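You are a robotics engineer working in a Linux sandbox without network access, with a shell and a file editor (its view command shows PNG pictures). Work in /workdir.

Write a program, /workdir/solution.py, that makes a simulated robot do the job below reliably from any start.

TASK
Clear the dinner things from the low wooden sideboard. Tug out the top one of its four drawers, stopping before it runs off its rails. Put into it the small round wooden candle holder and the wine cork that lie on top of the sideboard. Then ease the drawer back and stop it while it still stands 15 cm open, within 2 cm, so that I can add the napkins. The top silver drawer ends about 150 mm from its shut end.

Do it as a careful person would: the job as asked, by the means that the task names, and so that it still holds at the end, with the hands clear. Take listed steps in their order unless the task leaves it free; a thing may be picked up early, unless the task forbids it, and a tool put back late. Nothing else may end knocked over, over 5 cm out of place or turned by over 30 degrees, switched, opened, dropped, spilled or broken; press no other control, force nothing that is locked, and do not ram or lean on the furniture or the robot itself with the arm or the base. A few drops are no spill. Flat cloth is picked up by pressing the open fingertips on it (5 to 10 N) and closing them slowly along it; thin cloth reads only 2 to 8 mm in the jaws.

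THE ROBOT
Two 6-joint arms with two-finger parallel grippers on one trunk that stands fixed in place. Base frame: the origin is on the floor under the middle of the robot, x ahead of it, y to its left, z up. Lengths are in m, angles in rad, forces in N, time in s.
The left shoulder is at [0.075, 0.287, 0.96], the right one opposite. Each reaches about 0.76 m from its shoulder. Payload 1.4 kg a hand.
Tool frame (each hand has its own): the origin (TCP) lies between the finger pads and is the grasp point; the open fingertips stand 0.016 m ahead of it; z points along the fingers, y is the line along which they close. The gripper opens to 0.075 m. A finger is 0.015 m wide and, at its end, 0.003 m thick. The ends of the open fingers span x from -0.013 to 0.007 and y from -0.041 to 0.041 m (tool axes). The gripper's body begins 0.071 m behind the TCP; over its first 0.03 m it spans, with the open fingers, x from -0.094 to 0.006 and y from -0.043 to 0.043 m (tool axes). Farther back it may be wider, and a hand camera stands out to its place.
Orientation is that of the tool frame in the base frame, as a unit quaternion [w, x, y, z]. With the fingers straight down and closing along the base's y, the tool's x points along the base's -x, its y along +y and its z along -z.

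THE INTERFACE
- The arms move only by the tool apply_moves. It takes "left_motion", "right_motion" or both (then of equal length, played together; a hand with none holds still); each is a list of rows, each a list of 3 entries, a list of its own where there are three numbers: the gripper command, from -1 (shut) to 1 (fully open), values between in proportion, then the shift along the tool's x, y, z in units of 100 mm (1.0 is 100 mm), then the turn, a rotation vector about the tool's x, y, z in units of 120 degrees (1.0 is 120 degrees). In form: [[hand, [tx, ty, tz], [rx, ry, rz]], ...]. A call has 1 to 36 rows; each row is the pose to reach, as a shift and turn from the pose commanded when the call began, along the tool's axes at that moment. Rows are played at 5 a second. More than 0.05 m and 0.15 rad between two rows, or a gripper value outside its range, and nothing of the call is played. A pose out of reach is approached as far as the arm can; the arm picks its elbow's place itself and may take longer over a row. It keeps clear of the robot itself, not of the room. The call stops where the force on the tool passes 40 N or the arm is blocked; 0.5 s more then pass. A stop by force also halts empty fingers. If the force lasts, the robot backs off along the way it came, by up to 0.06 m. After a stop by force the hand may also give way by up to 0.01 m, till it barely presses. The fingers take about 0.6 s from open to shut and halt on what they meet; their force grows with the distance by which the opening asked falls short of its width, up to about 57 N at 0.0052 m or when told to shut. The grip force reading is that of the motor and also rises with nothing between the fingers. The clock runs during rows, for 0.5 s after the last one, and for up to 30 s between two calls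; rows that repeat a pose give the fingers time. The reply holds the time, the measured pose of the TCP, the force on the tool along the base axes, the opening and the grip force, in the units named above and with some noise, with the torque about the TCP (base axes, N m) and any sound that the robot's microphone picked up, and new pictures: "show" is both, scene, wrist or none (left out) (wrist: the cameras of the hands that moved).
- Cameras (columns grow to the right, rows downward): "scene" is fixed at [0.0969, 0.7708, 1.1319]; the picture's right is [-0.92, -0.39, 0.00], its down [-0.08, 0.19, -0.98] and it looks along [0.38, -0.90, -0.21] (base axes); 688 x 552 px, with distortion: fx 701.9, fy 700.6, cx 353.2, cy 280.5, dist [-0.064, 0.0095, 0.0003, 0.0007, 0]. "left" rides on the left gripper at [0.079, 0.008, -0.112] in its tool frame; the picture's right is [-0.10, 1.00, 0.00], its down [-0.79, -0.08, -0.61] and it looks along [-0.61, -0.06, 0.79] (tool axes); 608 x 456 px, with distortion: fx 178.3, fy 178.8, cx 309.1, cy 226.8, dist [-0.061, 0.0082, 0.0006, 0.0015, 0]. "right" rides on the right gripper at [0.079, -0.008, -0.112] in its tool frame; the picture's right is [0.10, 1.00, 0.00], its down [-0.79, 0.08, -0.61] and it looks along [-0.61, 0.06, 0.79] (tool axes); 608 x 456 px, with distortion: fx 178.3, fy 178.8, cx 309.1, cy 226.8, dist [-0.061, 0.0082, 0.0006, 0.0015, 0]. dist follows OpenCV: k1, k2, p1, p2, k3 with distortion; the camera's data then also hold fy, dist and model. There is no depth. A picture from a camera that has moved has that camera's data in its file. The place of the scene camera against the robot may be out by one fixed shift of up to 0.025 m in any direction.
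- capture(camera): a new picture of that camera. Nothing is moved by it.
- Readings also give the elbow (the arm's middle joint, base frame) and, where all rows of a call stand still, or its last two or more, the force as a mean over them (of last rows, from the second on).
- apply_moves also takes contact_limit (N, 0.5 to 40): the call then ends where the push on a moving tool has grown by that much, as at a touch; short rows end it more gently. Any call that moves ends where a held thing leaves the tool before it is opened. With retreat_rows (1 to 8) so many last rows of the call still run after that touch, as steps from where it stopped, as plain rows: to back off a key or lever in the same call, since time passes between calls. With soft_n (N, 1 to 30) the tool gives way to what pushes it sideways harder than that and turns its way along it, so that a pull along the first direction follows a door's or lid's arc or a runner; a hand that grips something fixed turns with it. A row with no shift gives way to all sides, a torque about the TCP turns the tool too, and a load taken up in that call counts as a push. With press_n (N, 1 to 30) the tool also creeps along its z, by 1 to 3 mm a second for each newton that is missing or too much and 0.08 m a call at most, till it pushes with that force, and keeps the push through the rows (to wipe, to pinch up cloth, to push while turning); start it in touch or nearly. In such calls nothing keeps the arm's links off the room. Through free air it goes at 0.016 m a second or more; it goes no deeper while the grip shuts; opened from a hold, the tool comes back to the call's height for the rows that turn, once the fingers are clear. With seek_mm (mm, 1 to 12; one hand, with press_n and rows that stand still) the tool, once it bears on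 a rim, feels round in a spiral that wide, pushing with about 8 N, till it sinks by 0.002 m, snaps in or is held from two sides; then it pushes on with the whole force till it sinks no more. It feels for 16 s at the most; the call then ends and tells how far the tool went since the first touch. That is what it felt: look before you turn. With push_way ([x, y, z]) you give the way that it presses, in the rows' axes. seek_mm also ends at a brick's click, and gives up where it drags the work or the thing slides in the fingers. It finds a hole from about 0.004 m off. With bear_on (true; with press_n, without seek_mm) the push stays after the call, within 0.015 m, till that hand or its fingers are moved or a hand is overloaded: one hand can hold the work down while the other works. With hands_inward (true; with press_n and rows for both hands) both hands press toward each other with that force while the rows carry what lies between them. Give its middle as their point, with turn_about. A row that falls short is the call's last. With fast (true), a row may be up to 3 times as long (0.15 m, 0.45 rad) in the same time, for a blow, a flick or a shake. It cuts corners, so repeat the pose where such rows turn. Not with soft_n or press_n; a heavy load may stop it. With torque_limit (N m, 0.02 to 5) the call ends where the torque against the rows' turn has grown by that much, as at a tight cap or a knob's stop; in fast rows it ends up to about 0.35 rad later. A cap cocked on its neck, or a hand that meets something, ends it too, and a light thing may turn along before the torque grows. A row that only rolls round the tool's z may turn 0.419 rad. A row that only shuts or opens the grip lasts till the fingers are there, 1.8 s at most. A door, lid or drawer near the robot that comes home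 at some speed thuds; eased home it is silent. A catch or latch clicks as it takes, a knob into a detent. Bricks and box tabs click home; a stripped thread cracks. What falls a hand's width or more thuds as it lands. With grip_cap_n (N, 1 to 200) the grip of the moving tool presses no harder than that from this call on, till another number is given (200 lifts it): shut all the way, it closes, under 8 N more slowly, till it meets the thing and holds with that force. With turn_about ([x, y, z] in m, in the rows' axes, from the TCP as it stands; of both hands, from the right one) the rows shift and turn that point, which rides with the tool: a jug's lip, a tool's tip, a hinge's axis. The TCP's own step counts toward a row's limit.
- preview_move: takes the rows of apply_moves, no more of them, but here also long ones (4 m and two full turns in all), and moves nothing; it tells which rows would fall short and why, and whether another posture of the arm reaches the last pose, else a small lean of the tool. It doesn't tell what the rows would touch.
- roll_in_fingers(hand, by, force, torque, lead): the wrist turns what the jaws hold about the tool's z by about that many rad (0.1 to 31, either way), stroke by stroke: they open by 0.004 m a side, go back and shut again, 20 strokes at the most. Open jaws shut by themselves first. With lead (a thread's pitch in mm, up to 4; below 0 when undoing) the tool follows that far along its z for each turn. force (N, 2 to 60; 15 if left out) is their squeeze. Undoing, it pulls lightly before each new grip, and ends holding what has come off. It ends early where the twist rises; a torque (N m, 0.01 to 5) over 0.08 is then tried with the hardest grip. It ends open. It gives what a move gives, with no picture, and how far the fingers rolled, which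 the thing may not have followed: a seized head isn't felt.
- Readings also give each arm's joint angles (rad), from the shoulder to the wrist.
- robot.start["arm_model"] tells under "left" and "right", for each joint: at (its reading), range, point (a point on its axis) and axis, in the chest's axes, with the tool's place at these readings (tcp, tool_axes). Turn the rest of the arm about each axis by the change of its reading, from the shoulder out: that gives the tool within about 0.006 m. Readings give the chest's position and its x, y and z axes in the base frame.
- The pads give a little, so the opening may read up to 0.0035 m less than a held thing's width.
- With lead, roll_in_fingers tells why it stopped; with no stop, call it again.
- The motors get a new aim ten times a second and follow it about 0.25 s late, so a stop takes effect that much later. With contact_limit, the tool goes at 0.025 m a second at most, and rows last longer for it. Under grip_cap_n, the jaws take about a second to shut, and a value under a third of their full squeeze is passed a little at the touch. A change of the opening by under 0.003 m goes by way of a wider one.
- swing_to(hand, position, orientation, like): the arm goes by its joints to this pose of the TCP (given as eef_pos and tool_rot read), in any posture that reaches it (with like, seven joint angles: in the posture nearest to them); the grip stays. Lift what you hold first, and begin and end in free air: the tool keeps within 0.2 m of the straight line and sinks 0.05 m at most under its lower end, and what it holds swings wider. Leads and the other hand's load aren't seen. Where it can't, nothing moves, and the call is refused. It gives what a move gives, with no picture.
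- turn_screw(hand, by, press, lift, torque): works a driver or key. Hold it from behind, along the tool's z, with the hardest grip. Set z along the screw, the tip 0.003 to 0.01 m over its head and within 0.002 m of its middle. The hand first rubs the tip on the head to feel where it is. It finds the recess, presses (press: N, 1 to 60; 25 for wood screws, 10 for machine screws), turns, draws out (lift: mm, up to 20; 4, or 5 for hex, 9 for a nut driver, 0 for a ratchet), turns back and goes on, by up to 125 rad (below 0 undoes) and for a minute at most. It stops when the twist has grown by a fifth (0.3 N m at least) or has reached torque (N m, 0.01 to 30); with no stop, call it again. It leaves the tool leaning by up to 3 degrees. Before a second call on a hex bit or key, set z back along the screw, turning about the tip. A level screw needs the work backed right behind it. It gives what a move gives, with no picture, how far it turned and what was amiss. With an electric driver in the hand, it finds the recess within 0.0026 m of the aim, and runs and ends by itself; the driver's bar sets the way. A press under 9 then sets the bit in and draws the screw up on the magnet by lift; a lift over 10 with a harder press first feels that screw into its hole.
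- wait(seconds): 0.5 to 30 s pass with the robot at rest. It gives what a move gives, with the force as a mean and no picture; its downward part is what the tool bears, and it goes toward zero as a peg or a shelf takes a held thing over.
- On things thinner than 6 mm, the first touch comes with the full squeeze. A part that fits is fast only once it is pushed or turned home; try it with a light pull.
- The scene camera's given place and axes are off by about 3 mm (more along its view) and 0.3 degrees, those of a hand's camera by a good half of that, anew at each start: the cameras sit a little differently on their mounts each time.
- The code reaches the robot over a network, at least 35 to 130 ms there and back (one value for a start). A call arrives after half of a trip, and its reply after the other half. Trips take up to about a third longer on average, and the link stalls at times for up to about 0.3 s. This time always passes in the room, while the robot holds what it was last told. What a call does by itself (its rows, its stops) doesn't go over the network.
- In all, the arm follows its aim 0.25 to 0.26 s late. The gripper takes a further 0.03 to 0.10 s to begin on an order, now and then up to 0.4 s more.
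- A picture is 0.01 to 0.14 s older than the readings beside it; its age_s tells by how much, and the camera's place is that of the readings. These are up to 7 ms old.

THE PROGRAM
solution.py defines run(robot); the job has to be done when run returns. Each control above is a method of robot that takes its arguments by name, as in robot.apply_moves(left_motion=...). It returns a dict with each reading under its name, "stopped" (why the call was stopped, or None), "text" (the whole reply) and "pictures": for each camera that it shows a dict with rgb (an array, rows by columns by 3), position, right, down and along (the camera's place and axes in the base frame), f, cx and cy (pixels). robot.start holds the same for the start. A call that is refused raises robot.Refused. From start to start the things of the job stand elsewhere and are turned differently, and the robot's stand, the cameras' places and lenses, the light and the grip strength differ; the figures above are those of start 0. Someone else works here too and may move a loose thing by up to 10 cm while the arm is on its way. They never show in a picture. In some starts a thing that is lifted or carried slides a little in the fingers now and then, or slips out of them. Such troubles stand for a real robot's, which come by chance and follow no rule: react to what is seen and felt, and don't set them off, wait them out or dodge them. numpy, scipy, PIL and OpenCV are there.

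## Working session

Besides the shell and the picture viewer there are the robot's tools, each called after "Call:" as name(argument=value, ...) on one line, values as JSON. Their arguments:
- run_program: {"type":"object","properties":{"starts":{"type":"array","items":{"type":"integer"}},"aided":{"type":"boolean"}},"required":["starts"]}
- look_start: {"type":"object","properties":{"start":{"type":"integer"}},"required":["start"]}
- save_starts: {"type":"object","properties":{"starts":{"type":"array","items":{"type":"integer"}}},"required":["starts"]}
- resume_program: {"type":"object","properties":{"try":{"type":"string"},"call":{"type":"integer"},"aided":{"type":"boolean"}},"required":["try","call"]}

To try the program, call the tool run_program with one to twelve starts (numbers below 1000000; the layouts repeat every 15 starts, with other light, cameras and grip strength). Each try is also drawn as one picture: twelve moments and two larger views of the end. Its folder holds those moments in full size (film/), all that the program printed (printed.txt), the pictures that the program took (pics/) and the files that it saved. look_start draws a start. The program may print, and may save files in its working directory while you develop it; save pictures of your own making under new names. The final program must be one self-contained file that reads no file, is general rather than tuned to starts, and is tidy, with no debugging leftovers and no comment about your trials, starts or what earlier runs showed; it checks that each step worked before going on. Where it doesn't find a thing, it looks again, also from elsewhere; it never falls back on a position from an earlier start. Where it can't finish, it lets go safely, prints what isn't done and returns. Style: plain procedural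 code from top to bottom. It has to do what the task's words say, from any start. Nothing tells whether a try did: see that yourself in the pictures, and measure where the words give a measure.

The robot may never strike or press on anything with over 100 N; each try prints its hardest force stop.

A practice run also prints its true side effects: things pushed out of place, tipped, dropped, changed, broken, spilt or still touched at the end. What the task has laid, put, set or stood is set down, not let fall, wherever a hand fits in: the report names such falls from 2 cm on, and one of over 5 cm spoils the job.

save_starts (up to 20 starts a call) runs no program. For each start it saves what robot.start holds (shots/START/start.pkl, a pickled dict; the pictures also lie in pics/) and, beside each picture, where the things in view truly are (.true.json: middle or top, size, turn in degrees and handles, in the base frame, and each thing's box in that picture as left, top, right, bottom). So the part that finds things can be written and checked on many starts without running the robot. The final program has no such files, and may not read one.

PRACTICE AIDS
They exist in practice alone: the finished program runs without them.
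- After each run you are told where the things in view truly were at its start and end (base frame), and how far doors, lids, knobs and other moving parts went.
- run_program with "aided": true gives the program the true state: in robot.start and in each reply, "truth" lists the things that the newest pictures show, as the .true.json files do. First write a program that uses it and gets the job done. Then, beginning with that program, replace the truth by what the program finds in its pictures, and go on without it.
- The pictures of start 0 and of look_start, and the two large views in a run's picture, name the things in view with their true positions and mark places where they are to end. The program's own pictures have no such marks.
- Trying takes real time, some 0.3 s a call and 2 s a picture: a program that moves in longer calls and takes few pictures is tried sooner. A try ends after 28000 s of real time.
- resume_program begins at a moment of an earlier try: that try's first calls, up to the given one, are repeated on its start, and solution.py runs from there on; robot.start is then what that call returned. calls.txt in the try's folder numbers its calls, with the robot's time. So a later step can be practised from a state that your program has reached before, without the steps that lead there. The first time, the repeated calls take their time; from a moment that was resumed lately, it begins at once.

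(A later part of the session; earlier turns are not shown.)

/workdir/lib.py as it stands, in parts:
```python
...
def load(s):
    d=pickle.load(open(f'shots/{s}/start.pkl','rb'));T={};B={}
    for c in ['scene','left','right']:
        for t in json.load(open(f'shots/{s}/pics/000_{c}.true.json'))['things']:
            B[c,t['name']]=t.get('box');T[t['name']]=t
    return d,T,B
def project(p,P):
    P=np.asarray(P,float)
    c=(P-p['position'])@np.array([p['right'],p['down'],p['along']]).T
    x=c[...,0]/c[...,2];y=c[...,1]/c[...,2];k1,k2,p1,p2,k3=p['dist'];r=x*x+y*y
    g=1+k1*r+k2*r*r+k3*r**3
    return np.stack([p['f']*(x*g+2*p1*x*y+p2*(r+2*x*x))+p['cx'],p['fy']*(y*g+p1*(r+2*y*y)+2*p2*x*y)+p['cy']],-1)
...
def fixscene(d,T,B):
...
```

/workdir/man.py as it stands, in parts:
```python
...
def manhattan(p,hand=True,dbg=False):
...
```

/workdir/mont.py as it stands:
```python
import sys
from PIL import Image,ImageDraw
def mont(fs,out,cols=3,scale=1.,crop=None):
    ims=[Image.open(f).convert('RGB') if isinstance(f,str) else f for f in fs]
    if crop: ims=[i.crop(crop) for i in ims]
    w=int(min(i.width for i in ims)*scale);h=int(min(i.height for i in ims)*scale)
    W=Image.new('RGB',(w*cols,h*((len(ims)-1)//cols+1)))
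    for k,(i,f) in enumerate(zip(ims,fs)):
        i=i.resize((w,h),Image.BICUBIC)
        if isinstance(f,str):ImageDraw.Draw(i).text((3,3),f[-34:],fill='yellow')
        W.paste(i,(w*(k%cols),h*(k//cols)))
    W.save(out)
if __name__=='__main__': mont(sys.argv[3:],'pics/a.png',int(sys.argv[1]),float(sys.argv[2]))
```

```bash
cd /workdir; head -14 runs/003_start1/printed.txt | cut -c1-130; ls runs/003_start1/pics/*.png;  python3 mont.py 4 .8 $(ls runs/003_start1/pics/*.png | grep -v 000_ | sed -n '1,2p;5,20p')
```

```text
2.2 right [ 0.3  -0.35  1.04] err [0.0009 0.0002 0.0011] [-0.3  0.4 -0.3] None [1.9, 0.5, 1.2] 0.075 [-0.211, -0.216, 0.0, 1.77, 1
5.9 left [0.68 0.19 0.95] err [-0.0051 -0.0021  0.0026] [-0.1  0.4  0.1] None [-9.5, 1.2, 0.5] 0.075 [0.182, 0.653, 0.0, 1.532, -0
7.3 left [0.68 0.19 0.89] err [ 0.0057 -0.0015  0.0064] [-0.5 -0.8 -0.2] None [0.7, -0.6, 2.0] 0.075 [0.175, 0.785, 0.0, 1.566, -0
9.3 left [0.68 0.19 0.88] err [0.0011 0.0007 0.0018] [-0.  -0.5 -0.2] None [-1.1, -0.4, 2.8] 0.075 [0.173, 0.799, 0.0, 1.602, -0.4
11.2 left [0.68 0.19 0.87] err [0.001  0.0002 0.0112] [-0.  -0.5 -0.1] None [-2.4, -0.5, 7.2] 0.075 [0.176, 0.801, 0.0, 1.602, -0.
13.4 left [0.68 0.19 0.86] err [0.001  0.0006 0.02  ] [-0.  -0.5  0.2] None [-8.8, 0.8, 14.7] 0.075 [0.175, 0.803, 0.0, 1.604, -0.
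16.1 left [0.68 0.19 0.85] err [0.0014 0.0006 0.0277] [ 0.  -0.4  0.1] None [-18.9, 3.8, 29.0] 0.075 [0.175, 0.81, 0.0, 1.6, -0.49
17.9 left [0.6  0.19 0.98] err [ 0.0008  0.0009 -0.0667] [ 0.7  1.7 -0.3] None [5.2, -0.8, 0.6] 0.075 [0.206, 0.497, 0.0, 1.785, -
21.4 left [0.3186 0.05   0.8914] err [-0.0029 -0.0011  0.0041] [-0.4  0.9  0.4] None [-0.3, 4.3, 0.1] 0.0409 [1.126, 0.243, 0.0, 2
23.2 left [0.4176 0.05   0.7924] err [-0.0018  0.0005  0.0026] [ 0.2 -0.4 -0. ] None [-2.4, 1.9, 1.4] 0.0409 [0.892, 0.649, 0.0, 2
25.4 left [0.46 0.05 0.75] err [ 0.0009 -0.0016  0.0008] [-0.2  0.   0.2] None [-2.1, 2.0, 2.3] 0.0409 [0.806, 0.853, 0.0, 1.899, 
27.5 left [0.4609 0.0484 0.7508] err [ 0.0011 -0.0001  0.0012] [ 0.1 -0.3  0. ] None [-2.7, 2.3, 2.1] 0.0115 [0.806, 0.853, 0.0, 1
every row is in reach
29.3 left [0.452  0.0483 0.752 ] err [ 0.0086 -0.0023  0.0002] [-0.3 -0.7 -0.2] None [3.7, -3.0, 0.0] 0.0115 [0.813, 0.853, 0.0, 1
runs/003_start1/pics/000_left.png
runs/003_start1/pics/000_right.png
runs/003_start1/pics/000_scene.png
runs/003_start1/pics/009_left.png
runs/003_start1/pics/009_scene.png
runs/003_start1/pics/014_left.png
runs/003_start1/pics/014_scene.png
runs/003_start1/pics/015_left.png
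runs/003_start1/pics/015_scene.png
runs/003_start1/pics/028_left.png
runs/003_start1/pics/028_scene.png
runs/003_start1/pics/037_left.png
runs/003_start1/pics/037_scene.png
runs/003_start1/pics/040_left.png
runs/003_start1/pics/040_scene.png
runs/003_start1/pics/041_left.png
runs/003_start1/pics/041_scene.png
```

View /workdir/pics/a.png

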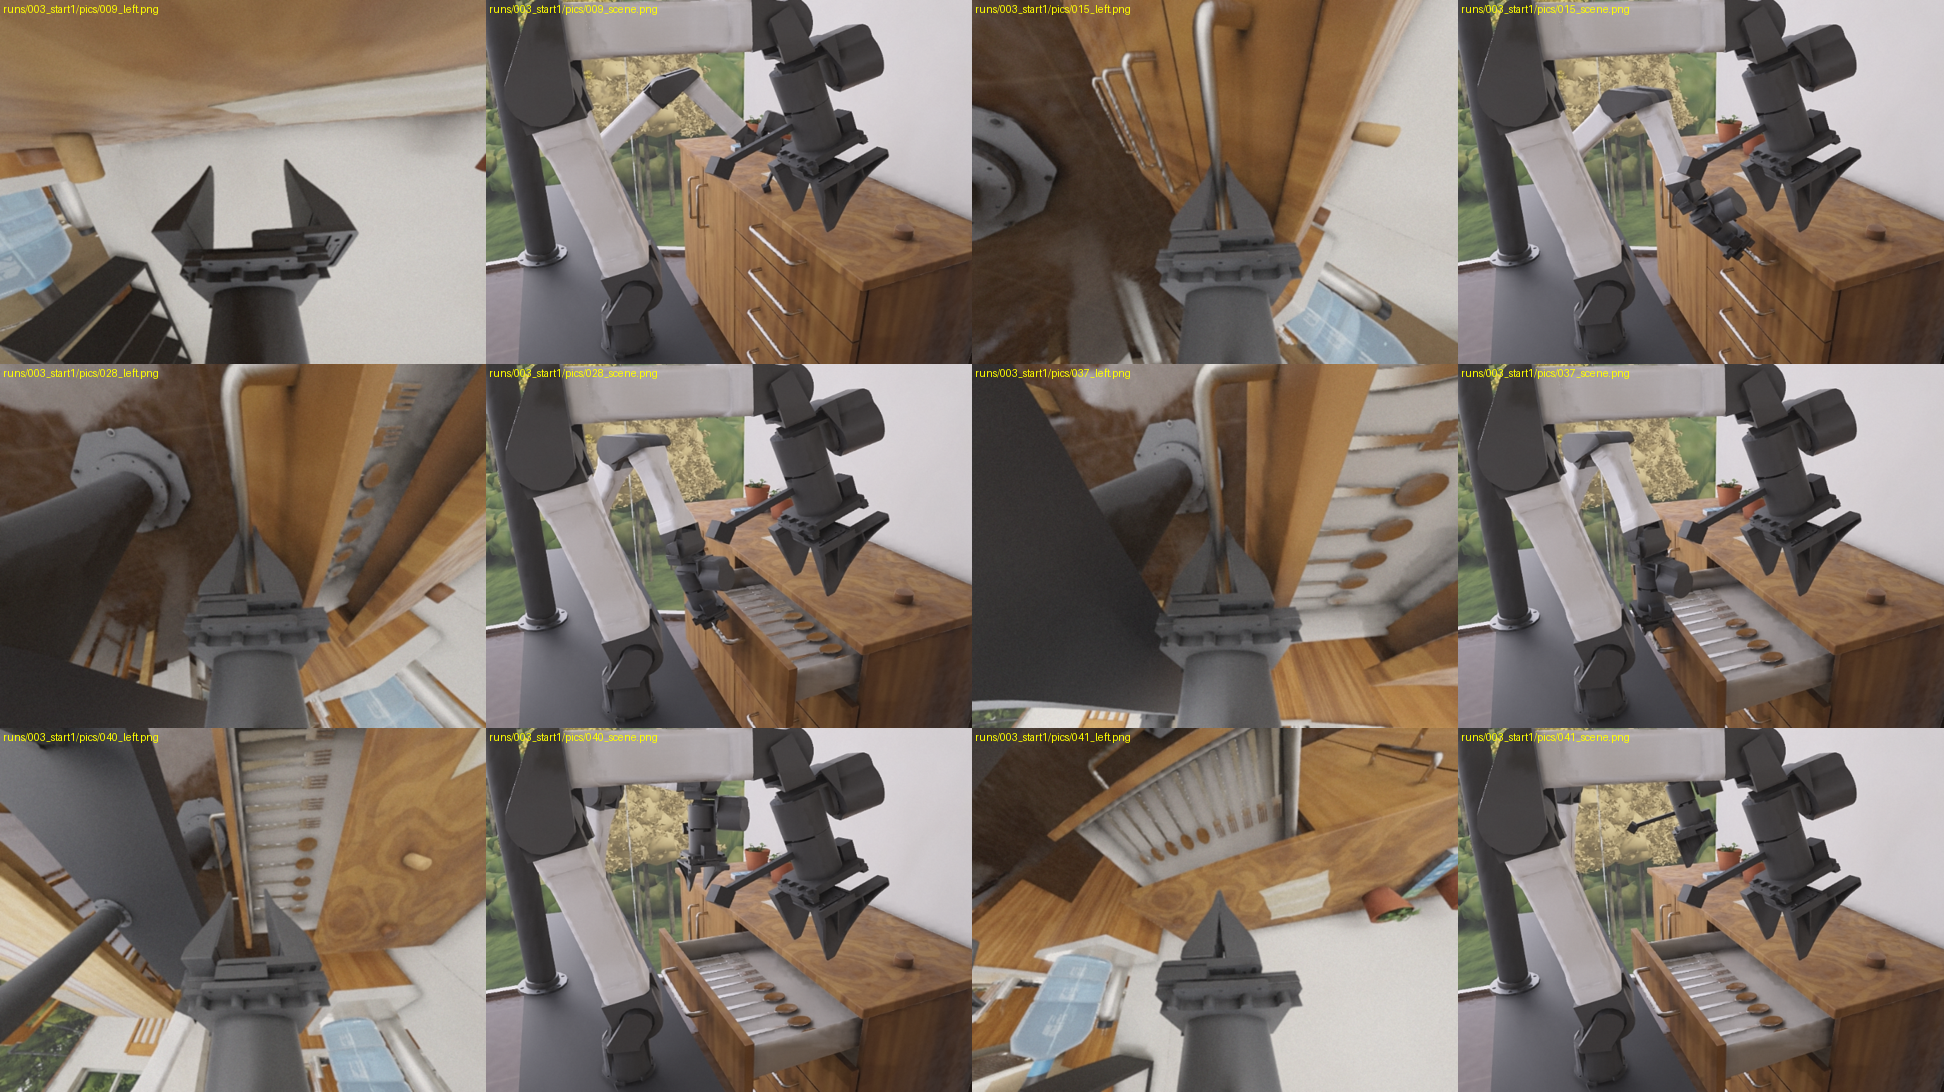

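```bash
cd /workdir; cat > a5.py <<'E'
from man import *
from mont import mont
ims=[]
for s in [9,14,7,13]:
    d,T,B=load(s);p=fixscene(d,T,B)
    E=manhattan(d['pictures']['left'])[0]
    R=(E*Rot.from_quat(d['left_tool_rot'],scalar_first=True)).as_matrix();t=np.array(d['left_eef_pos'])
    xs=np.arange(-.12,.12,.0005);zs=np.arange(-.28,.04,.0005)
    X,Z=np.meshgrid(xs,zs);P=t+np.stack([X,X*0+.008,Z],-1)@R.T
    uv=project(p,P).astype(np.float32);g=cv2.remap(p['rgb'],uv[...,0],uv[...,1],cv2.INTER_CUBIC)
    def mark(q,c):
        w=t+R@q;o=R.T@(p['position']-t);v=np.array(q)-o;k=(.008-o[1])/v[1];w=o+k*v
        cv2.circle(g,(int((w[0]+.12)/.0005),int((w[2]+.28)/.0005)),2,c,-1)
    for q in [(.079,.008,-.112),(.007,.039,.016),(-.013,.039,.016),(0,.039,0),(-.094,.04,-.071),(.006,.04,-.071)]:mark(q,(255,0,0))
    ims.append(Image.fromarray(g))
mont(ims,'pics/a.png',4)
E
python3 a5.py
```

```text
(no output)
```

View /workdir/pics/a.png

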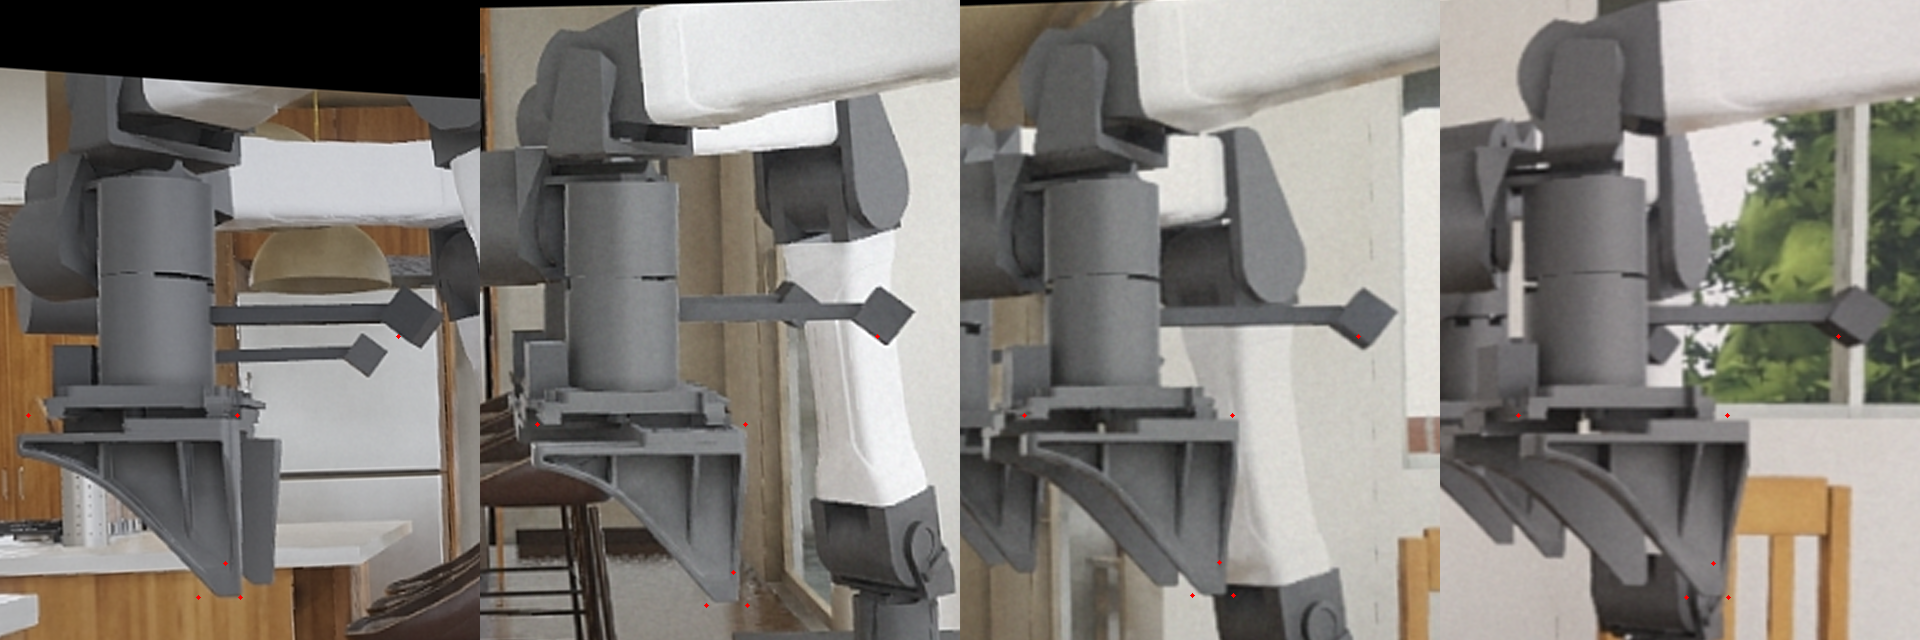

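```bash
cd /workdir; cat > a6.py <<'E'
from man import *
from mont import mont
ims=[]
for s in [2,5,7]:
    d,T,B=load(s);p=fixscene(d,T,B);H=np.array(T['top silver drawer']['handles'][0])
    c=project(p,H+[0.02,-.2 if s!=7 else -.1,.02]);o=(c-[80,90]).astype(int);k=4
    g=cv2.resize(p['rgb'][o[1]:o[1]+180,o[0]:o[0]+160],None,fx=k,fy=k,interpolation=cv2.INTER_CUBIC)
    for q in [(0,-.11,0),(0,.11,0),(0,0,0),(.04,-.11,0),(.04,.11,0),(.02,-.32,.075),(.02,-.32,.05),(.02,-.1,.075),(.02,.1,.075),(.02,.3,.075),(.04,-.3,.05),(.06,-.3,.0),(.04,-.3,0)]:
        u=((project(p,H+q)-o+.5)*k).astype(int);cv2.circle(g,tuple(u.tolist()),2,(0,0,255),-1)
    ims.append(Image.fromarray(g))
mont(ims,'pics/a.png',3)
E
python3 a6.py
cat > a7.py <<'E'
from lib import *
import itertools
np.set_printoptions(precision=3,suppress=True)
def best(c,edge,h,s,side,rolls):
    base=np.array([.06,.3*side,.96]);az0=np.degrees(np.arctan2(c[1]-base[1],c[0]-base[0]))
    G=np.array(list(itertools.product(az0+np.arange(-24,25,4),np.arange(30,90,1.),rolls)))
    R=Rot.from_euler('ZYZ',G*[1,-1,1]+[0,180,0],degrees=True).as_matrix()
    tcp=np.array([c[0],c[1],.825+h])-s*R[:,:,2]
    j6=tcp-.1666*R[:,:,2]-.044*R[:,:,0]
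    u=j6-base;u[:,2]=0;u/=np.linalg.norm(u,axis=1)[:,None];n=np.cross([0,0,1],u)
    z=R[:,:,2]-n*(n*R[:,:,2]).sum(1)[:,None];z/=np.linalg.norm(z,axis=1)[:,None]
    L=np.linalg.norm(j6-.074*z-base-.02*u,axis=1)
    al=np.array([-.61,-.06*side,.79]);rt=np.array([-.1*side,1,0]);dn=np.array([-.79,-.08*side,-.61])
    cen=np.array([.079,.008*side,-.112])-.012*al
    K=np.array([cen+.011*(a*al+b*rt+cc*dn) for a in(-1,0,1) for b in(-1,1) for cc in(-1,0,1)])
    W=tcp[:,None]+K@R.transpose(0,2,1)
    cl=np.maximum(edge-W[...,0],W[...,2]-.825).min(1)
    cl[L>.515]=-1
    i=np.argmax(np.minimum(cl,.012)-1e-5*G[:,1]);return (round(cl[i]*1000),(G[i]-[az0,0,0]).round().astype(int).tolist())
for sd in range(15):
    d,T,B=load(sd);H=T['top silver drawer']['handles'][0]
    for n,h in [('wine cork',.029),('candle holder',.016)]:
        c=T[n]['centre'];side=1 if c[1]>0 else -1;r=np.hypot(c[0]-.06,abs(c[1])-.3)
        if r>.685:print(sd,n,round(r,3),round(c[0]-H[0]-.02,3),*[best(c,H[0]+.02,h,.007,side,[-f,f]) for f in (0,10,20,30,45)])
E
python3 a7.py
```

```text
0 candle holder 0.688 0.105 (36, [-8, 50, 0]) (37, [-12, 50, 10]) (35, [-12, 49, 20]) (34, [-16, 48, 30]) (40, [-16, 46, 45])
2 wine cork 0.73 0.123 (14, [12, 64, 0]) (13, [4, 62, -10]) (15, [0, 62, -20]) (14, [-16, 61, 30]) (32, [-16, 59, 45])
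3 wine cork 0.707 0.14 (20, [-4, 55, 0]) (20, [-8, 55, 10]) (21, [-16, 55, 20]) (26, [-16, 54, 30]) (39, [-20, 52, 45])
5 wine cork 0.705 0.088 (46, [-8, 55, 0]) (53, [-12, 55, 10]) (56, [-12, 54, 20]) (54, [-12, 53, 30]) (51, [-16, 51, 45])
6 candle holder 0.721 0.091 (20, [-8, 59, 0]) (34, [-4, 59, -10]) (12, [-4, 58, 20]) (51, [4, 57, -30]) (28, [-12, 55, 45])
7 wine cork 0.735 0.118 (17, [-12, 65, 0]) (18, [-8, 64, 10]) (22, [-8, 63, 20]) (24, [-8, 62, 30]) (18, [-20, 61, 45])
8 candle holder 0.709 0.115 (18, [0, 55, 0]) (27, [-8, 55, 10]) (25, [-16, 55, 20]) (21, [-16, 54, 30]) (26, [-20, 52, 45])
9 wine cork 0.698 0.105 (27, [-8, 53, 0]) (26, [-12, 53, 10]) (32, [-12, 52, 20]) (39, [-12, 51, 30]) (54, [-16, 49, 45])
9 candle holder 0.693 0.074 (60, [-8, 51, 0]) (67, [-12, 51, 10]) (68, [-12, 50, 20]) (66, [-12, 49, 30]) (57, [-16, 47, 45])
12 wine cork 0.751 0.124 (7, [16, 73, 0]) (10, [16, 72, -10]) (12, [12, 70, -20]) (15, [8, 68, -30]) (15, [-12, 66, 45])
12 candle holder 0.696 0.088 (48, [-8, 52, 0]) (54, [-12, 52, 10]) (54, [-12, 51, 20]) (50, [-16, 50, 30]) (46, [-16, 48, 45])
```

View /workdir/pics/a.png

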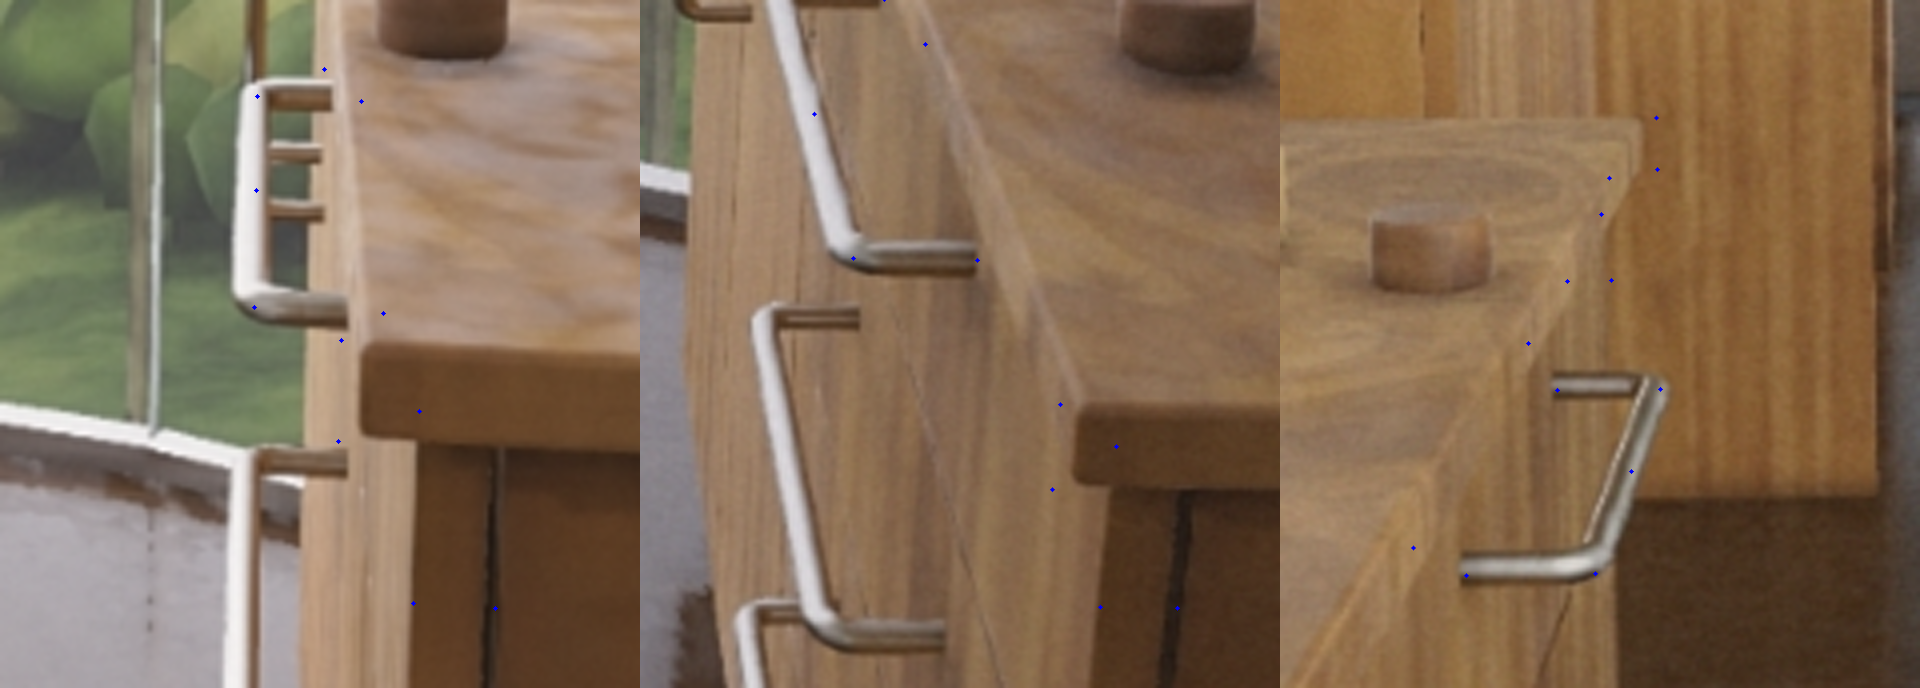

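```bash
cd /workdir; cat > base.py <<'E'
import numpy as np, pickle
from scipy.spatial.transform import Rotation as Rot
np.set_printoptions(precision=4,suppress=True)
def ori(az,tilt,roll=0):
    return Rot.from_euler('ZYZ',[az,180-tilt,roll],degrees=True).as_matrix()
S={};C={};LOG=[]
def pose(h):
    r=S['r'];return np.array(r[h+'_eef_pos']),Rot.from_quat(r[h+'_tool_rot'],scalar_first=True).as_matrix()
def go(robot,goals,step=.04,hold=1,tag='',**k):
    D={}
    for h,(p,R,g) in goals.items():
        p0,R0=C[h];D[h]=(R0.T@(np.array(p)-p0),Rot.from_matrix(R0.T@R).as_rotvec(),g);C[h]=(np.array(p),R)
    n=int(max(max(np.linalg.norm(d)/step,np.linalg.norm(w)/.14) for d,w,g in D.values()))+1
    r=robot.apply_moves(**{h+'_motion':[[g,(d*10*min(1,i/n)).tolist(),(w*min(1,i/n)/np.radians(120)).tolist()] for i in range(1,n+1+hold)] for h,(d,w,g) in D.items()},**k);S['r']=r
    for h,(p,R,g) in goals.items():
        p1,R1=pose(h)
        print(r['t'],tag,h[0],np.array(p).round(3),'err',((p1-p)*1000).round(),np.degrees(Rot.from_matrix(R1@R.T).as_rotvec()).round(1),r['stopped'] or '',r[h+'_contact_force'],r[h+'_gripper_width'])
    if r['pictures']: LOG.append((tag,r))
    return r
E
cat base.py > solution.py; cat >> solution.py <<'E'
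def run(robot):
    import builtins,io,contextlib
    f=io.StringIO()
    with contextlib.redirect_stdout(f): run2(robot)
    open('log.txt','w').write(f.getvalue())
    pickle.dump(LOG,open('log.pkl','wb'))
def run2(robot):
    S['r']=robot.start;LOG.clear();LOG.append(('start',robot.start))
    SD={'left':1,'right':-1}
    for h in SD:C[h]=pose(h)
    T={t['name']:t for t in robot.start['truth']}
    H=np.array(T['top silver drawer']['handles'][0])
    park={h:([.3,.26*s,1.04],ori(-5*s,22),-1) for h,s in SD.items()}
    go(robot,park,show='wrist',tag='park')
    h='left' if H[1]>=0 else 'right';s=SD[h]
    R=ori(0,45,90*s)
    go(robot,{h:(H-.22*R[:,2],R,.1)})
    go(robot,{h:(H-.06*R[:,2],R,.1)},show='wrist',tag='handle')
    go(robot,{h:(H-.22*R[:,2],R,.1)})
    go(robot,{h:([H[0]-.01,H[1]*.5+.15*s,.95],ori(-10*s,42),-1) for h,s in SD.items()},show='wrist',tag='survey')
    for n in ['wine cork','candle holder']:
        c=np.array(T[n]['centre']);h='left' if c[1]>0 else 'right';s=SD[h];o='left' if s<0 else 'right'
        az=np.degrees(np.arctan2(c[1]-.3*s,c[0]-.06));u=np.array([np.cos(np.radians(az)),np.sin(np.radians(az)),0])
        R=ori(az,np.interp(np.hypot(c[1]-.3*s,c[0]-.06),[.65,.74],[45,62]))
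        go(robot,{h:(c-.10*u+[0,0,.09],R,1),o:park[o]},show='wrist',tag='far '+n)
        go(robot,{h:(c-.05*u+[0,0,.035],R,1)},step=.015,show='wrist',tag='near '+n)
        go(robot,{h:(c-.12*u+[0,0,.11],R,1)})
E
```

```text
(no output)
```

Call:
run_program(starts=[0,1,2,3,4,6,7,8,11,12,13,14], aided=true)

```text
start 0: the program ran to its end; ended at 23 s after 11 calls; force stops 0; side effects: none; picture: runs/004_start0/film.png
truly, at the start (base frame, m): top silver drawer middle [0.786, -0.05, 0.707], slid to 0.0 (shut 0.0, open 0.31); candle holder middle [0.735, -0.165, 0.838], turned -88.0 degrees; wine cork middle [0.66, -0.002, 0.845], turned -127.0 degrees
truly, at the end (base frame, m): top silver drawer middle [0.786, -0.05, 0.707], slid to 0.0 (shut 0.0, open 0.31); candle holder middle [0.735, -0.165, 0.838], turned -88.0 degrees; wine cork middle [0.66, -0.002, 0.845], turned -127.0 degrees; third silver drawer middle [0.786, -0.05, 0.557], slid to 0.0 (shut 0.0, open 0.31)
truly, parts that move: top silver drawer slides from 0 (shut) to 310 (open) mm: 0 at the start, 0 to 0 on the way, 0 at the end; third silver drawer slides from 0 (shut) to 310 (open) mm: 0 at the start, 0 to 0 on the way, 0 at the end

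start 1: the program ran to its end; ended at 23 s after 11 calls; force stops 0; side effects: none; picture: runs/004_start1/film.png
truly, at the start (base frame, m): top silver drawer middle [0.636, 0.05, 0.707], slid to 0.0 (shut 0.0, open 0.31); candle holder middle [0.688, -0.157, 0.838], turned -118.0 degrees; wine cork middle [0.631, 0.059, 0.845], turned 28.0 degrees
truly, at the end (base frame, m): top silver drawer middle [0.636, 0.05, 0.707], slid to 0.0 (shut 0.0, open 0.31); candle holder middle [0.625, -0.183, 0.838], turned -122.0 degrees; wine cork middle [0.631, 0.059, 0.845], turned 28.0 degrees
truly, parts that move: top silver drawer slides from 0 (shut) to 310 (open) mm: 0 at the start, 0 to 0 on the way, 0 at the end; third silver drawer slides from 0 (shut) to 310 (open) mm: 0 at the start, 0 to 0 on the way, 0 at the end

start 2: the program ran to its end; ended at 24 s after 11 calls; force stops 0; side effects: none; picture: runs/004_start2/film.png
truly, at the start (base frame, m): top silver drawer middle [0.786, 0.0, 0.707], slid to 0.0 (shut 0.0, open 0.31); candle holder middle [0.668, -0.071, 0.838], turned 23.0 degrees; wine cork middle [0.753, 0.069, 0.845], turned 88.0 degrees
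truly, at the end (base frame, m): top silver drawer middle [0.786, 0.0, 0.707], slid to 0.0 (shut 0.0, open 0.31); candle holder middle [0.668, -0.071, 0.838], turned 23.0 degrees; wine cork middle [0.753, 0.069, 0.845], turned 88.0 degrees
truly, parts that move: top silver drawer slides from 0 (shut) to 310 (open) mm: 0 at the start, 0 to 0 on the way, 0 at the end; third silver drawer slides from 0 (shut) to 310 (open) mm: 0 at the start, 0 to 0 on the way, 0 at the end

start 3: the program ran to its end; ended at 22 s after 11 calls; force stops 0; side effects: none; picture: runs/004_start3/film.png
truly, at the start (base frame, m): top silver drawer middle [0.736, -0.05, 0.707], slid to 0.0 (shut 0.0, open 0.31); candle holder middle [0.723, -0.162, 0.838], turned 93.0 degrees; wine cork middle [0.72, -0.047, 0.845], turned -117.0 degrees
truly, at the end (base frame, m): top silver drawer middle [0.736, -0.05, 0.707], slid to 0.0 (shut 0.0, open 0.31); candle holder middle [0.723, -0.162, 0.838], turned 93.0 degrees; wine cork middle [0.72, -0.047, 0.845], turned -117.0 degrees; third silver drawer middle [0.736, -0.05, 0.557], slid to 0.0 (shut 0.0, open 0.31)
truly, parts that move: top silver drawer slides from 0 (shut) to 310 (open) mm: 0 at the start, 0 to 0 on the way, 0 at the end; third silver drawer slides from 0 (shut) to 310 (open) mm: 0 at the start, 0 to 0 on the way, 0 at the end

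start 4: the program ran to its end; ended at 23 s after 11 calls; force stops 0; side effects: none; picture: runs/004_start4/film.png
truly, at the start (base frame, m): top silver drawer middle [0.786, -0.05, 0.707], slid to 0.0 (shut 0.0, open 0.31); candle holder middle [0.705, -0.108, 0.838], turned -167.0 degrees; wine cork middle [0.694, 0.119, 0.845], turned -173.0 degrees
truly, at the end (base frame, m): top silver drawer middle [0.786, -0.05, 0.707], slid to 0.0 (shut 0.0, open 0.31); candle holder middle [0.705, -0.108, 0.838], turned -167.0 degrees; wine cork middle [0.694, 0.119, 0.845], turned -173.0 degrees
truly, parts that move: top silver drawer slides from 0 (shut) to 310 (open) mm: 0 at the start, 0 to 0 on the way, 0 at the end; third silver drawer slides from 0 (shut) to 310 (open) mm: 0 at the start, 0 to 0 on the way, 0 at the end

start 6: the program ran to its end; ended at 22 s after 11 calls; force stops 0; side effects: none; picture: runs/004_start6/film.png
truly, at the start (base frame, m): top silver drawer middle [0.786, 0.0, 0.707], slid to 0.0 (shut 0.0, open 0.31); candle holder middle [0.721, 0.013, 0.838], turned 35.0 degrees; wine cork middle [0.71, 0.14, 0.845], turned -160.0 degrees
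truly, at the end (base frame, m): top silver drawer middle [0.786, 0.0, 0.707], slid to 0.0 (shut 0.0, open 0.31); candle holder middle [0.721, 0.013, 0.838], turned 35.0 degrees; wine cork middle [0.71, 0.14, 0.845], turned -160.0 degrees; bread cloth middle [0.874, 0.255, 0.826], its own corners [[0.776, 0.135, 0.826], [0.988, 0.161, 0.826], [0.966, 0.36, 0.826], [0.754, 0.334, 0.826]], 100% lying open; third silver drawer middle [0.786, 0.0, 0.557], slid to 0.0 (shut 0.0, open 0.31)
truly, parts that move: top silver drawer slides from 0 (shut) to 310 (open) mm: 0 at the start, 0 to 0 on the way, 0 at the end; third silver drawer slides from 0 (shut) to 310 (open) mm: 0 at the start, 0 to 0 on the way, 0 at the end; second silver drawer slides from 0 (shut) to 310 (open) mm: 0 at the start, 0 to 0 on the way, 0 at the end

start 7: the program ran to its end; ended at 23 s after 11 calls; force stops 0; side effects: none; picture: runs/004_start7/film.png
truly, at the start (base frame, m): top silver drawer middle [0.786, 0.0, 0.707], slid to 0.0 (shut 0.0, open 0.31); candle holder middle [0.673, 0.019, 0.838], turned 73.0 degrees; wine cork middle [0.748, -0.041, 0.845], turned -26.0 degrees
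truly, at the end (base frame, m): top silver drawer middle [0.786, 0.0, 0.707], slid to 0.0 (shut 0.0, open 0.31); candle holder middle [0.673, 0.019, 0.838], turned 73.0 degrees; wine cork middle [0.748, -0.041, 0.845], turned -26.0 degrees; bread cloth middle [0.874, 0.255, 0.826], its own corners [[0.776, 0.135, 0.826], [0.988, 0.161, 0.826], [0.966, 0.36, 0.826], [0.754, 0.334, 0.826]], 100% lying open
truly, parts that move: top silver drawer slides from 0 (shut) to 310 (open) mm: 0 at the start, 0 to 0 on the way, 0 at the end; third silver drawer slides from 0 (shut) to 310 (open) mm: 0 at the start, 0 to 0 on the way, 0 at the end

start 8: the program ran to its end; ended at 23 s after 11 calls; force stops 0; side effects: none; picture: runs/004_start8/film.png
truly, at the start (base frame, m): top silver drawer middle [0.786, 0.05, 0.707], slid to 0.0 (shut 0.0, open 0.31); candle holder middle [0.745, -0.118, 0.838], turned 164.0 degrees; wine cork middle [0.734, 0.215, 0.845], turned -84.0 degrees
truly, at the end (base frame, m): top silver drawer middle [0.786, 0.05, 0.707], slid to 0.0 (shut 0.0, open 0.31); candle holder middle [0.745, -0.118, 0.838], turned 164.0 degrees; wine cork middle [0.734, 0.215, 0.845], turned -84.0 degrees
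truly, parts that move: top silver drawer slides from 0 (shut) to 310 (open) mm: 0 at the start, 0 to 0 on the way, 0 at the end; third silver drawer slides from 0 (shut) to 310 (open) mm: 0 at the start, 0 to 0 on the way, 0 at the end

start 11: the program ran to its end; ended at 23 s after 11 calls; force stops 0; side effects: none; picture: runs/004_start11/film.png
truly, at the start (base frame, m): top silver drawer middle [0.636, 0.05, 0.707], slid to 0.0 (shut 0.0, open 0.31); candle holder middle [0.603, -0.18, 0.838], turned -21.0 degrees; wine cork middle [0.67, 0.067, 0.845], turned 172.0 degrees
truly, at the end (base frame, m): top silver drawer middle [0.636, 0.05, 0.707], slid to 0.0 (shut 0.0, open 0.31); candle holder middle [0.603, -0.18, 0.838], turned -21.0 degrees; wine cork middle [0.67, 0.067, 0.845], turned 172.0 degrees
truly, parts that move: top silver drawer slides from 0 (shut) to 310 (open) mm: 0 at the start, 0 to 0 on the way, 0 at the end; third silver drawer slides from 0 (shut) to 310 (open) mm: 0 at the start, 0 to 0 on the way, 0 at the end

start 12: the program ran to its end; ended at 24 s after 11 calls; force stops 0; side effects: none; picture: runs/004_start12/film.png
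truly, at the start (base frame, m): top silver drawer middle [0.786, -0.05, 0.707], slid to 0.0 (shut 0.0, open 0.31); candle holder middle [0.718, -0.074, 0.838], turned 107.0 degrees; wine cork middle [0.754, 0.013, 0.845], turned 108.0 degrees
truly, at the end (base frame, m): top silver drawer middle [0.786, -0.05, 0.707], slid to 0.0 (shut 0.0, open 0.31); candle holder middle [0.718, -0.074, 0.838], turned 107.0 degrees; wine cork middle [0.754, 0.013, 0.845], turned 108.0 degrees; bread cloth middle [0.874, 0.205, 0.826], its own corners [[0.776, 0.085, 0.826], [0.988, 0.111, 0.826], [0.966, 0.31, 0.826], [0.754, 0.284, 0.826]], 100% lying open; third silver drawer middle [0.786, -0.05, 0.557], slid to 0.0 (shut 0.0, open 0.31)
truly, parts that move: top silver drawer slides from 0 (shut) to 310 (open) mm: 0 at the start, 0 to 0 on the way, 0 at the end; third silver drawer slides from 0 (shut) to 310 (open) mm: 0 at the start, 0 to 0 on the way, 0 at the end; monday lid turns from 0 (shut) to 120 (open) degrees: -0 at the start, -0 to -0 on the way, -0 at the end

start 13: the program ran to its end; ended at 23 s after 11 calls; force stops 0; side effects: none; picture: runs/004_start13/film.png
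truly, at the start (base frame, m): top silver drawer middle [0.786, 0.0, 0.707], slid to 0.0 (shut 0.0, open 0.31); candle holder middle [0.673, -0.191, 0.838], turned -87.0 degrees; wine cork middle [0.689, 0.089, 0.845], turned -158.0 degrees
truly, at the end (base frame, m): top silver drawer middle [0.786, 0.0, 0.707], slid to 0.0 (shut 0.0, open 0.31); candle holder middle [0.673, -0.191, 0.838], turned -87.0 degrees; wine cork middle [0.689, 0.089, 0.845], turned -158.0 degrees
truly, parts that move: top silver drawer slides from 0 (shut) to 310 (open) mm: 0 at the start, 0 to 0 on the way, 0 at the end; third silver drawer slides from 0 (shut) to 310 (open) mm: 0 at the start, 0 to 0 on the way, 0 at the end

start 14: the program ran to its end; ended at 23 s after 11 calls; force stops 0; side effects: none; picture: runs/004_start14/film.png
truly, at the start (base frame, m): top silver drawer middle [0.786, 0.0, 0.707], slid to 0.0 (shut 0.0, open 0.31); candle holder middle [0.696, -0.204, 0.838], turned 61.0 degrees; wine cork middle [0.715, 0.131, 0.845], turned 75.0 degrees
truly, at the end (base frame, m): top silver drawer middle [0.786, 0.0, 0.707], slid to 0.0 (shut 0.0, open 0.31); candle holder middle [0.696, -0.204, 0.838], turned 61.0 degrees; wine cork middle [0.715, 0.131, 0.845], turned 75.0 degrees
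truly, parts that move: top silver drawer slides from 0 (shut) to 310 (open) mm: 0 at the start, 0 to 0 on the way, 0 at the end; third silver drawer slides from 0 (shut) to 310 (open) mm: 0 at the start, 0 to 0 on the way, 0 at the end; monday lid turns from 0 (shut) to 120 (open) degrees: -0 at the start, -0 to -0 on the way, -0 at the end
```

```bash
cd /workdir; ls runs/004_start1; cat runs/004_start1/log.txt; cat > a8.py <<'E'
from lib import *
from mont import mont
L=pickle.load(open('runs/004_start1/log.pkl','rb'))
for tag,r in L: print(tag,[t['centre'] for t in r['truth'] if t['name']=='candle holder'])
ims=[]
for s in [0,1,3,8,11,13]:
    L=dict(pickle.load(open(f'runs/004_start{s}/log.pkl','rb')))
    for h in ['left','right']:
        ims.append(Image.fromarray(L['survey']['pictures'][h]['rgb'][30:210,120:500][::-1,::-1]))
    for n in ['candle holder']:
        r=L['near '+n];h='left' if r['left_eef_pos'][0]>.4 else 'right'
        ims.append(Image.fromarray(r['pictures'][h]['rgb'][90:270,120:500][::-1,::-1]))
mont(ims,'pics/a.png',3,1.5)
E
python3 a8.py
```

```text
calls.txt
film
film.png
log.pkl
log.txt
pics
printed.txt
solution.py
1.4 park l [0.3  0.26 1.04] err [ 0. -1.  2.] [ 0.1  0.4 -0.1]  [0.8, -0.1, 0.8] 0.0
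1.4 park r [ 0.3  -0.26  1.04] err [0. 0. 1.] [-0.4  0.1 -0.4]  [1.5, 1.0, 2.6] 0.0
4.5  l [0.304 0.05  0.906] err [ 1. -1.  3.] [-0.8  0.1  0.3]  [0.4, 1.8, 2.3] 0.0412
6.3 handle l [0.418 0.05  0.792] err [-2.  1.  3.] [-0.1 -0.3  0. ]  [-3.1, 3.3, -0.2] 0.0412
8.2  l [0.304 0.05  0.906] err [-0.  2. -7.] [ 0.7  0.7 -0.2]  [0.3, 0.1, -2.0] 0.0412
11.2 survey l [0.45  0.175 0.95 ] err [-2.  0.  1.] [ 0.1 -0.3 -0.2]  [-1.1, -0.4, 0.5] 0.0
11.2 survey r [ 0.45  -0.125  0.95 ] err [-3. -3. -1.] [-0.1  0.9  0.2]  [-4.3, -3.4, -1.1] 0.0
13.3 far wine cork l [0.539 0.098 0.935] err [-2.  3.  1.] [-0.2  0.2  0.8]  [-4.9, 2.0, -0.7] 0.0748
13.3 far wine cork r [ 0.3  -0.26  1.04] err [-0. -0. -3.] [-0.1  0.5 -0.5]  [0.1, 1.4, -2.1] 0.0
15.2 near wine cork l [0.585 0.078 0.88 ] err [-2.  3.  2.] [-0.   0.3  0.9]  [-5.5, 2.1, -0.4] 0.0748
16.6  l [0.52  0.106 0.955] err [ 3.  1. -3.] [-0.3 -0.1  0.7]  [4.4, -1.3, 0.3] 0.0748
19.2 far candle holder r [ 0.59  -0.179  0.928] err [-3. -4. -0.] [-0.3  0.6 -0.9]  [-5.3, -2.2, -0.9] 0.075
19.2 far candle holder l [0.3  0.26 1.04] err [ 1. -1. -2.] [0.  0.1 0.1]  [0.2, -1.1, -1.6] 0.0
21.1 near candle holder r [ 0.639 -0.168  0.873] err [-2. -3.  3.] [-0.3  0.4 -0.8]  [-5.2, -2.2, 1.0] 0.075
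22.6  r [ 0.571 -0.184  0.948] err [ 4. -1.  0.] [-0.2 -0.6 -0.6]  [6.5, 1.4, 1.2] 0.075
start [[0.688, -0.157, 0.838]]
park [[0.688, -0.157, 0.838]]
handle [[0.688, -0.157, 0.838]]
survey [[0.688, -0.157, 0.838]]
far wine cork [[0.688, -0.157, 0.838]]
near wine cork [[0.688, -0.157, 0.838]]
far candle holder [[0.688, -0.157, 0.838]]
near candle holder [[0.625, -0.183, 0.837]]
```

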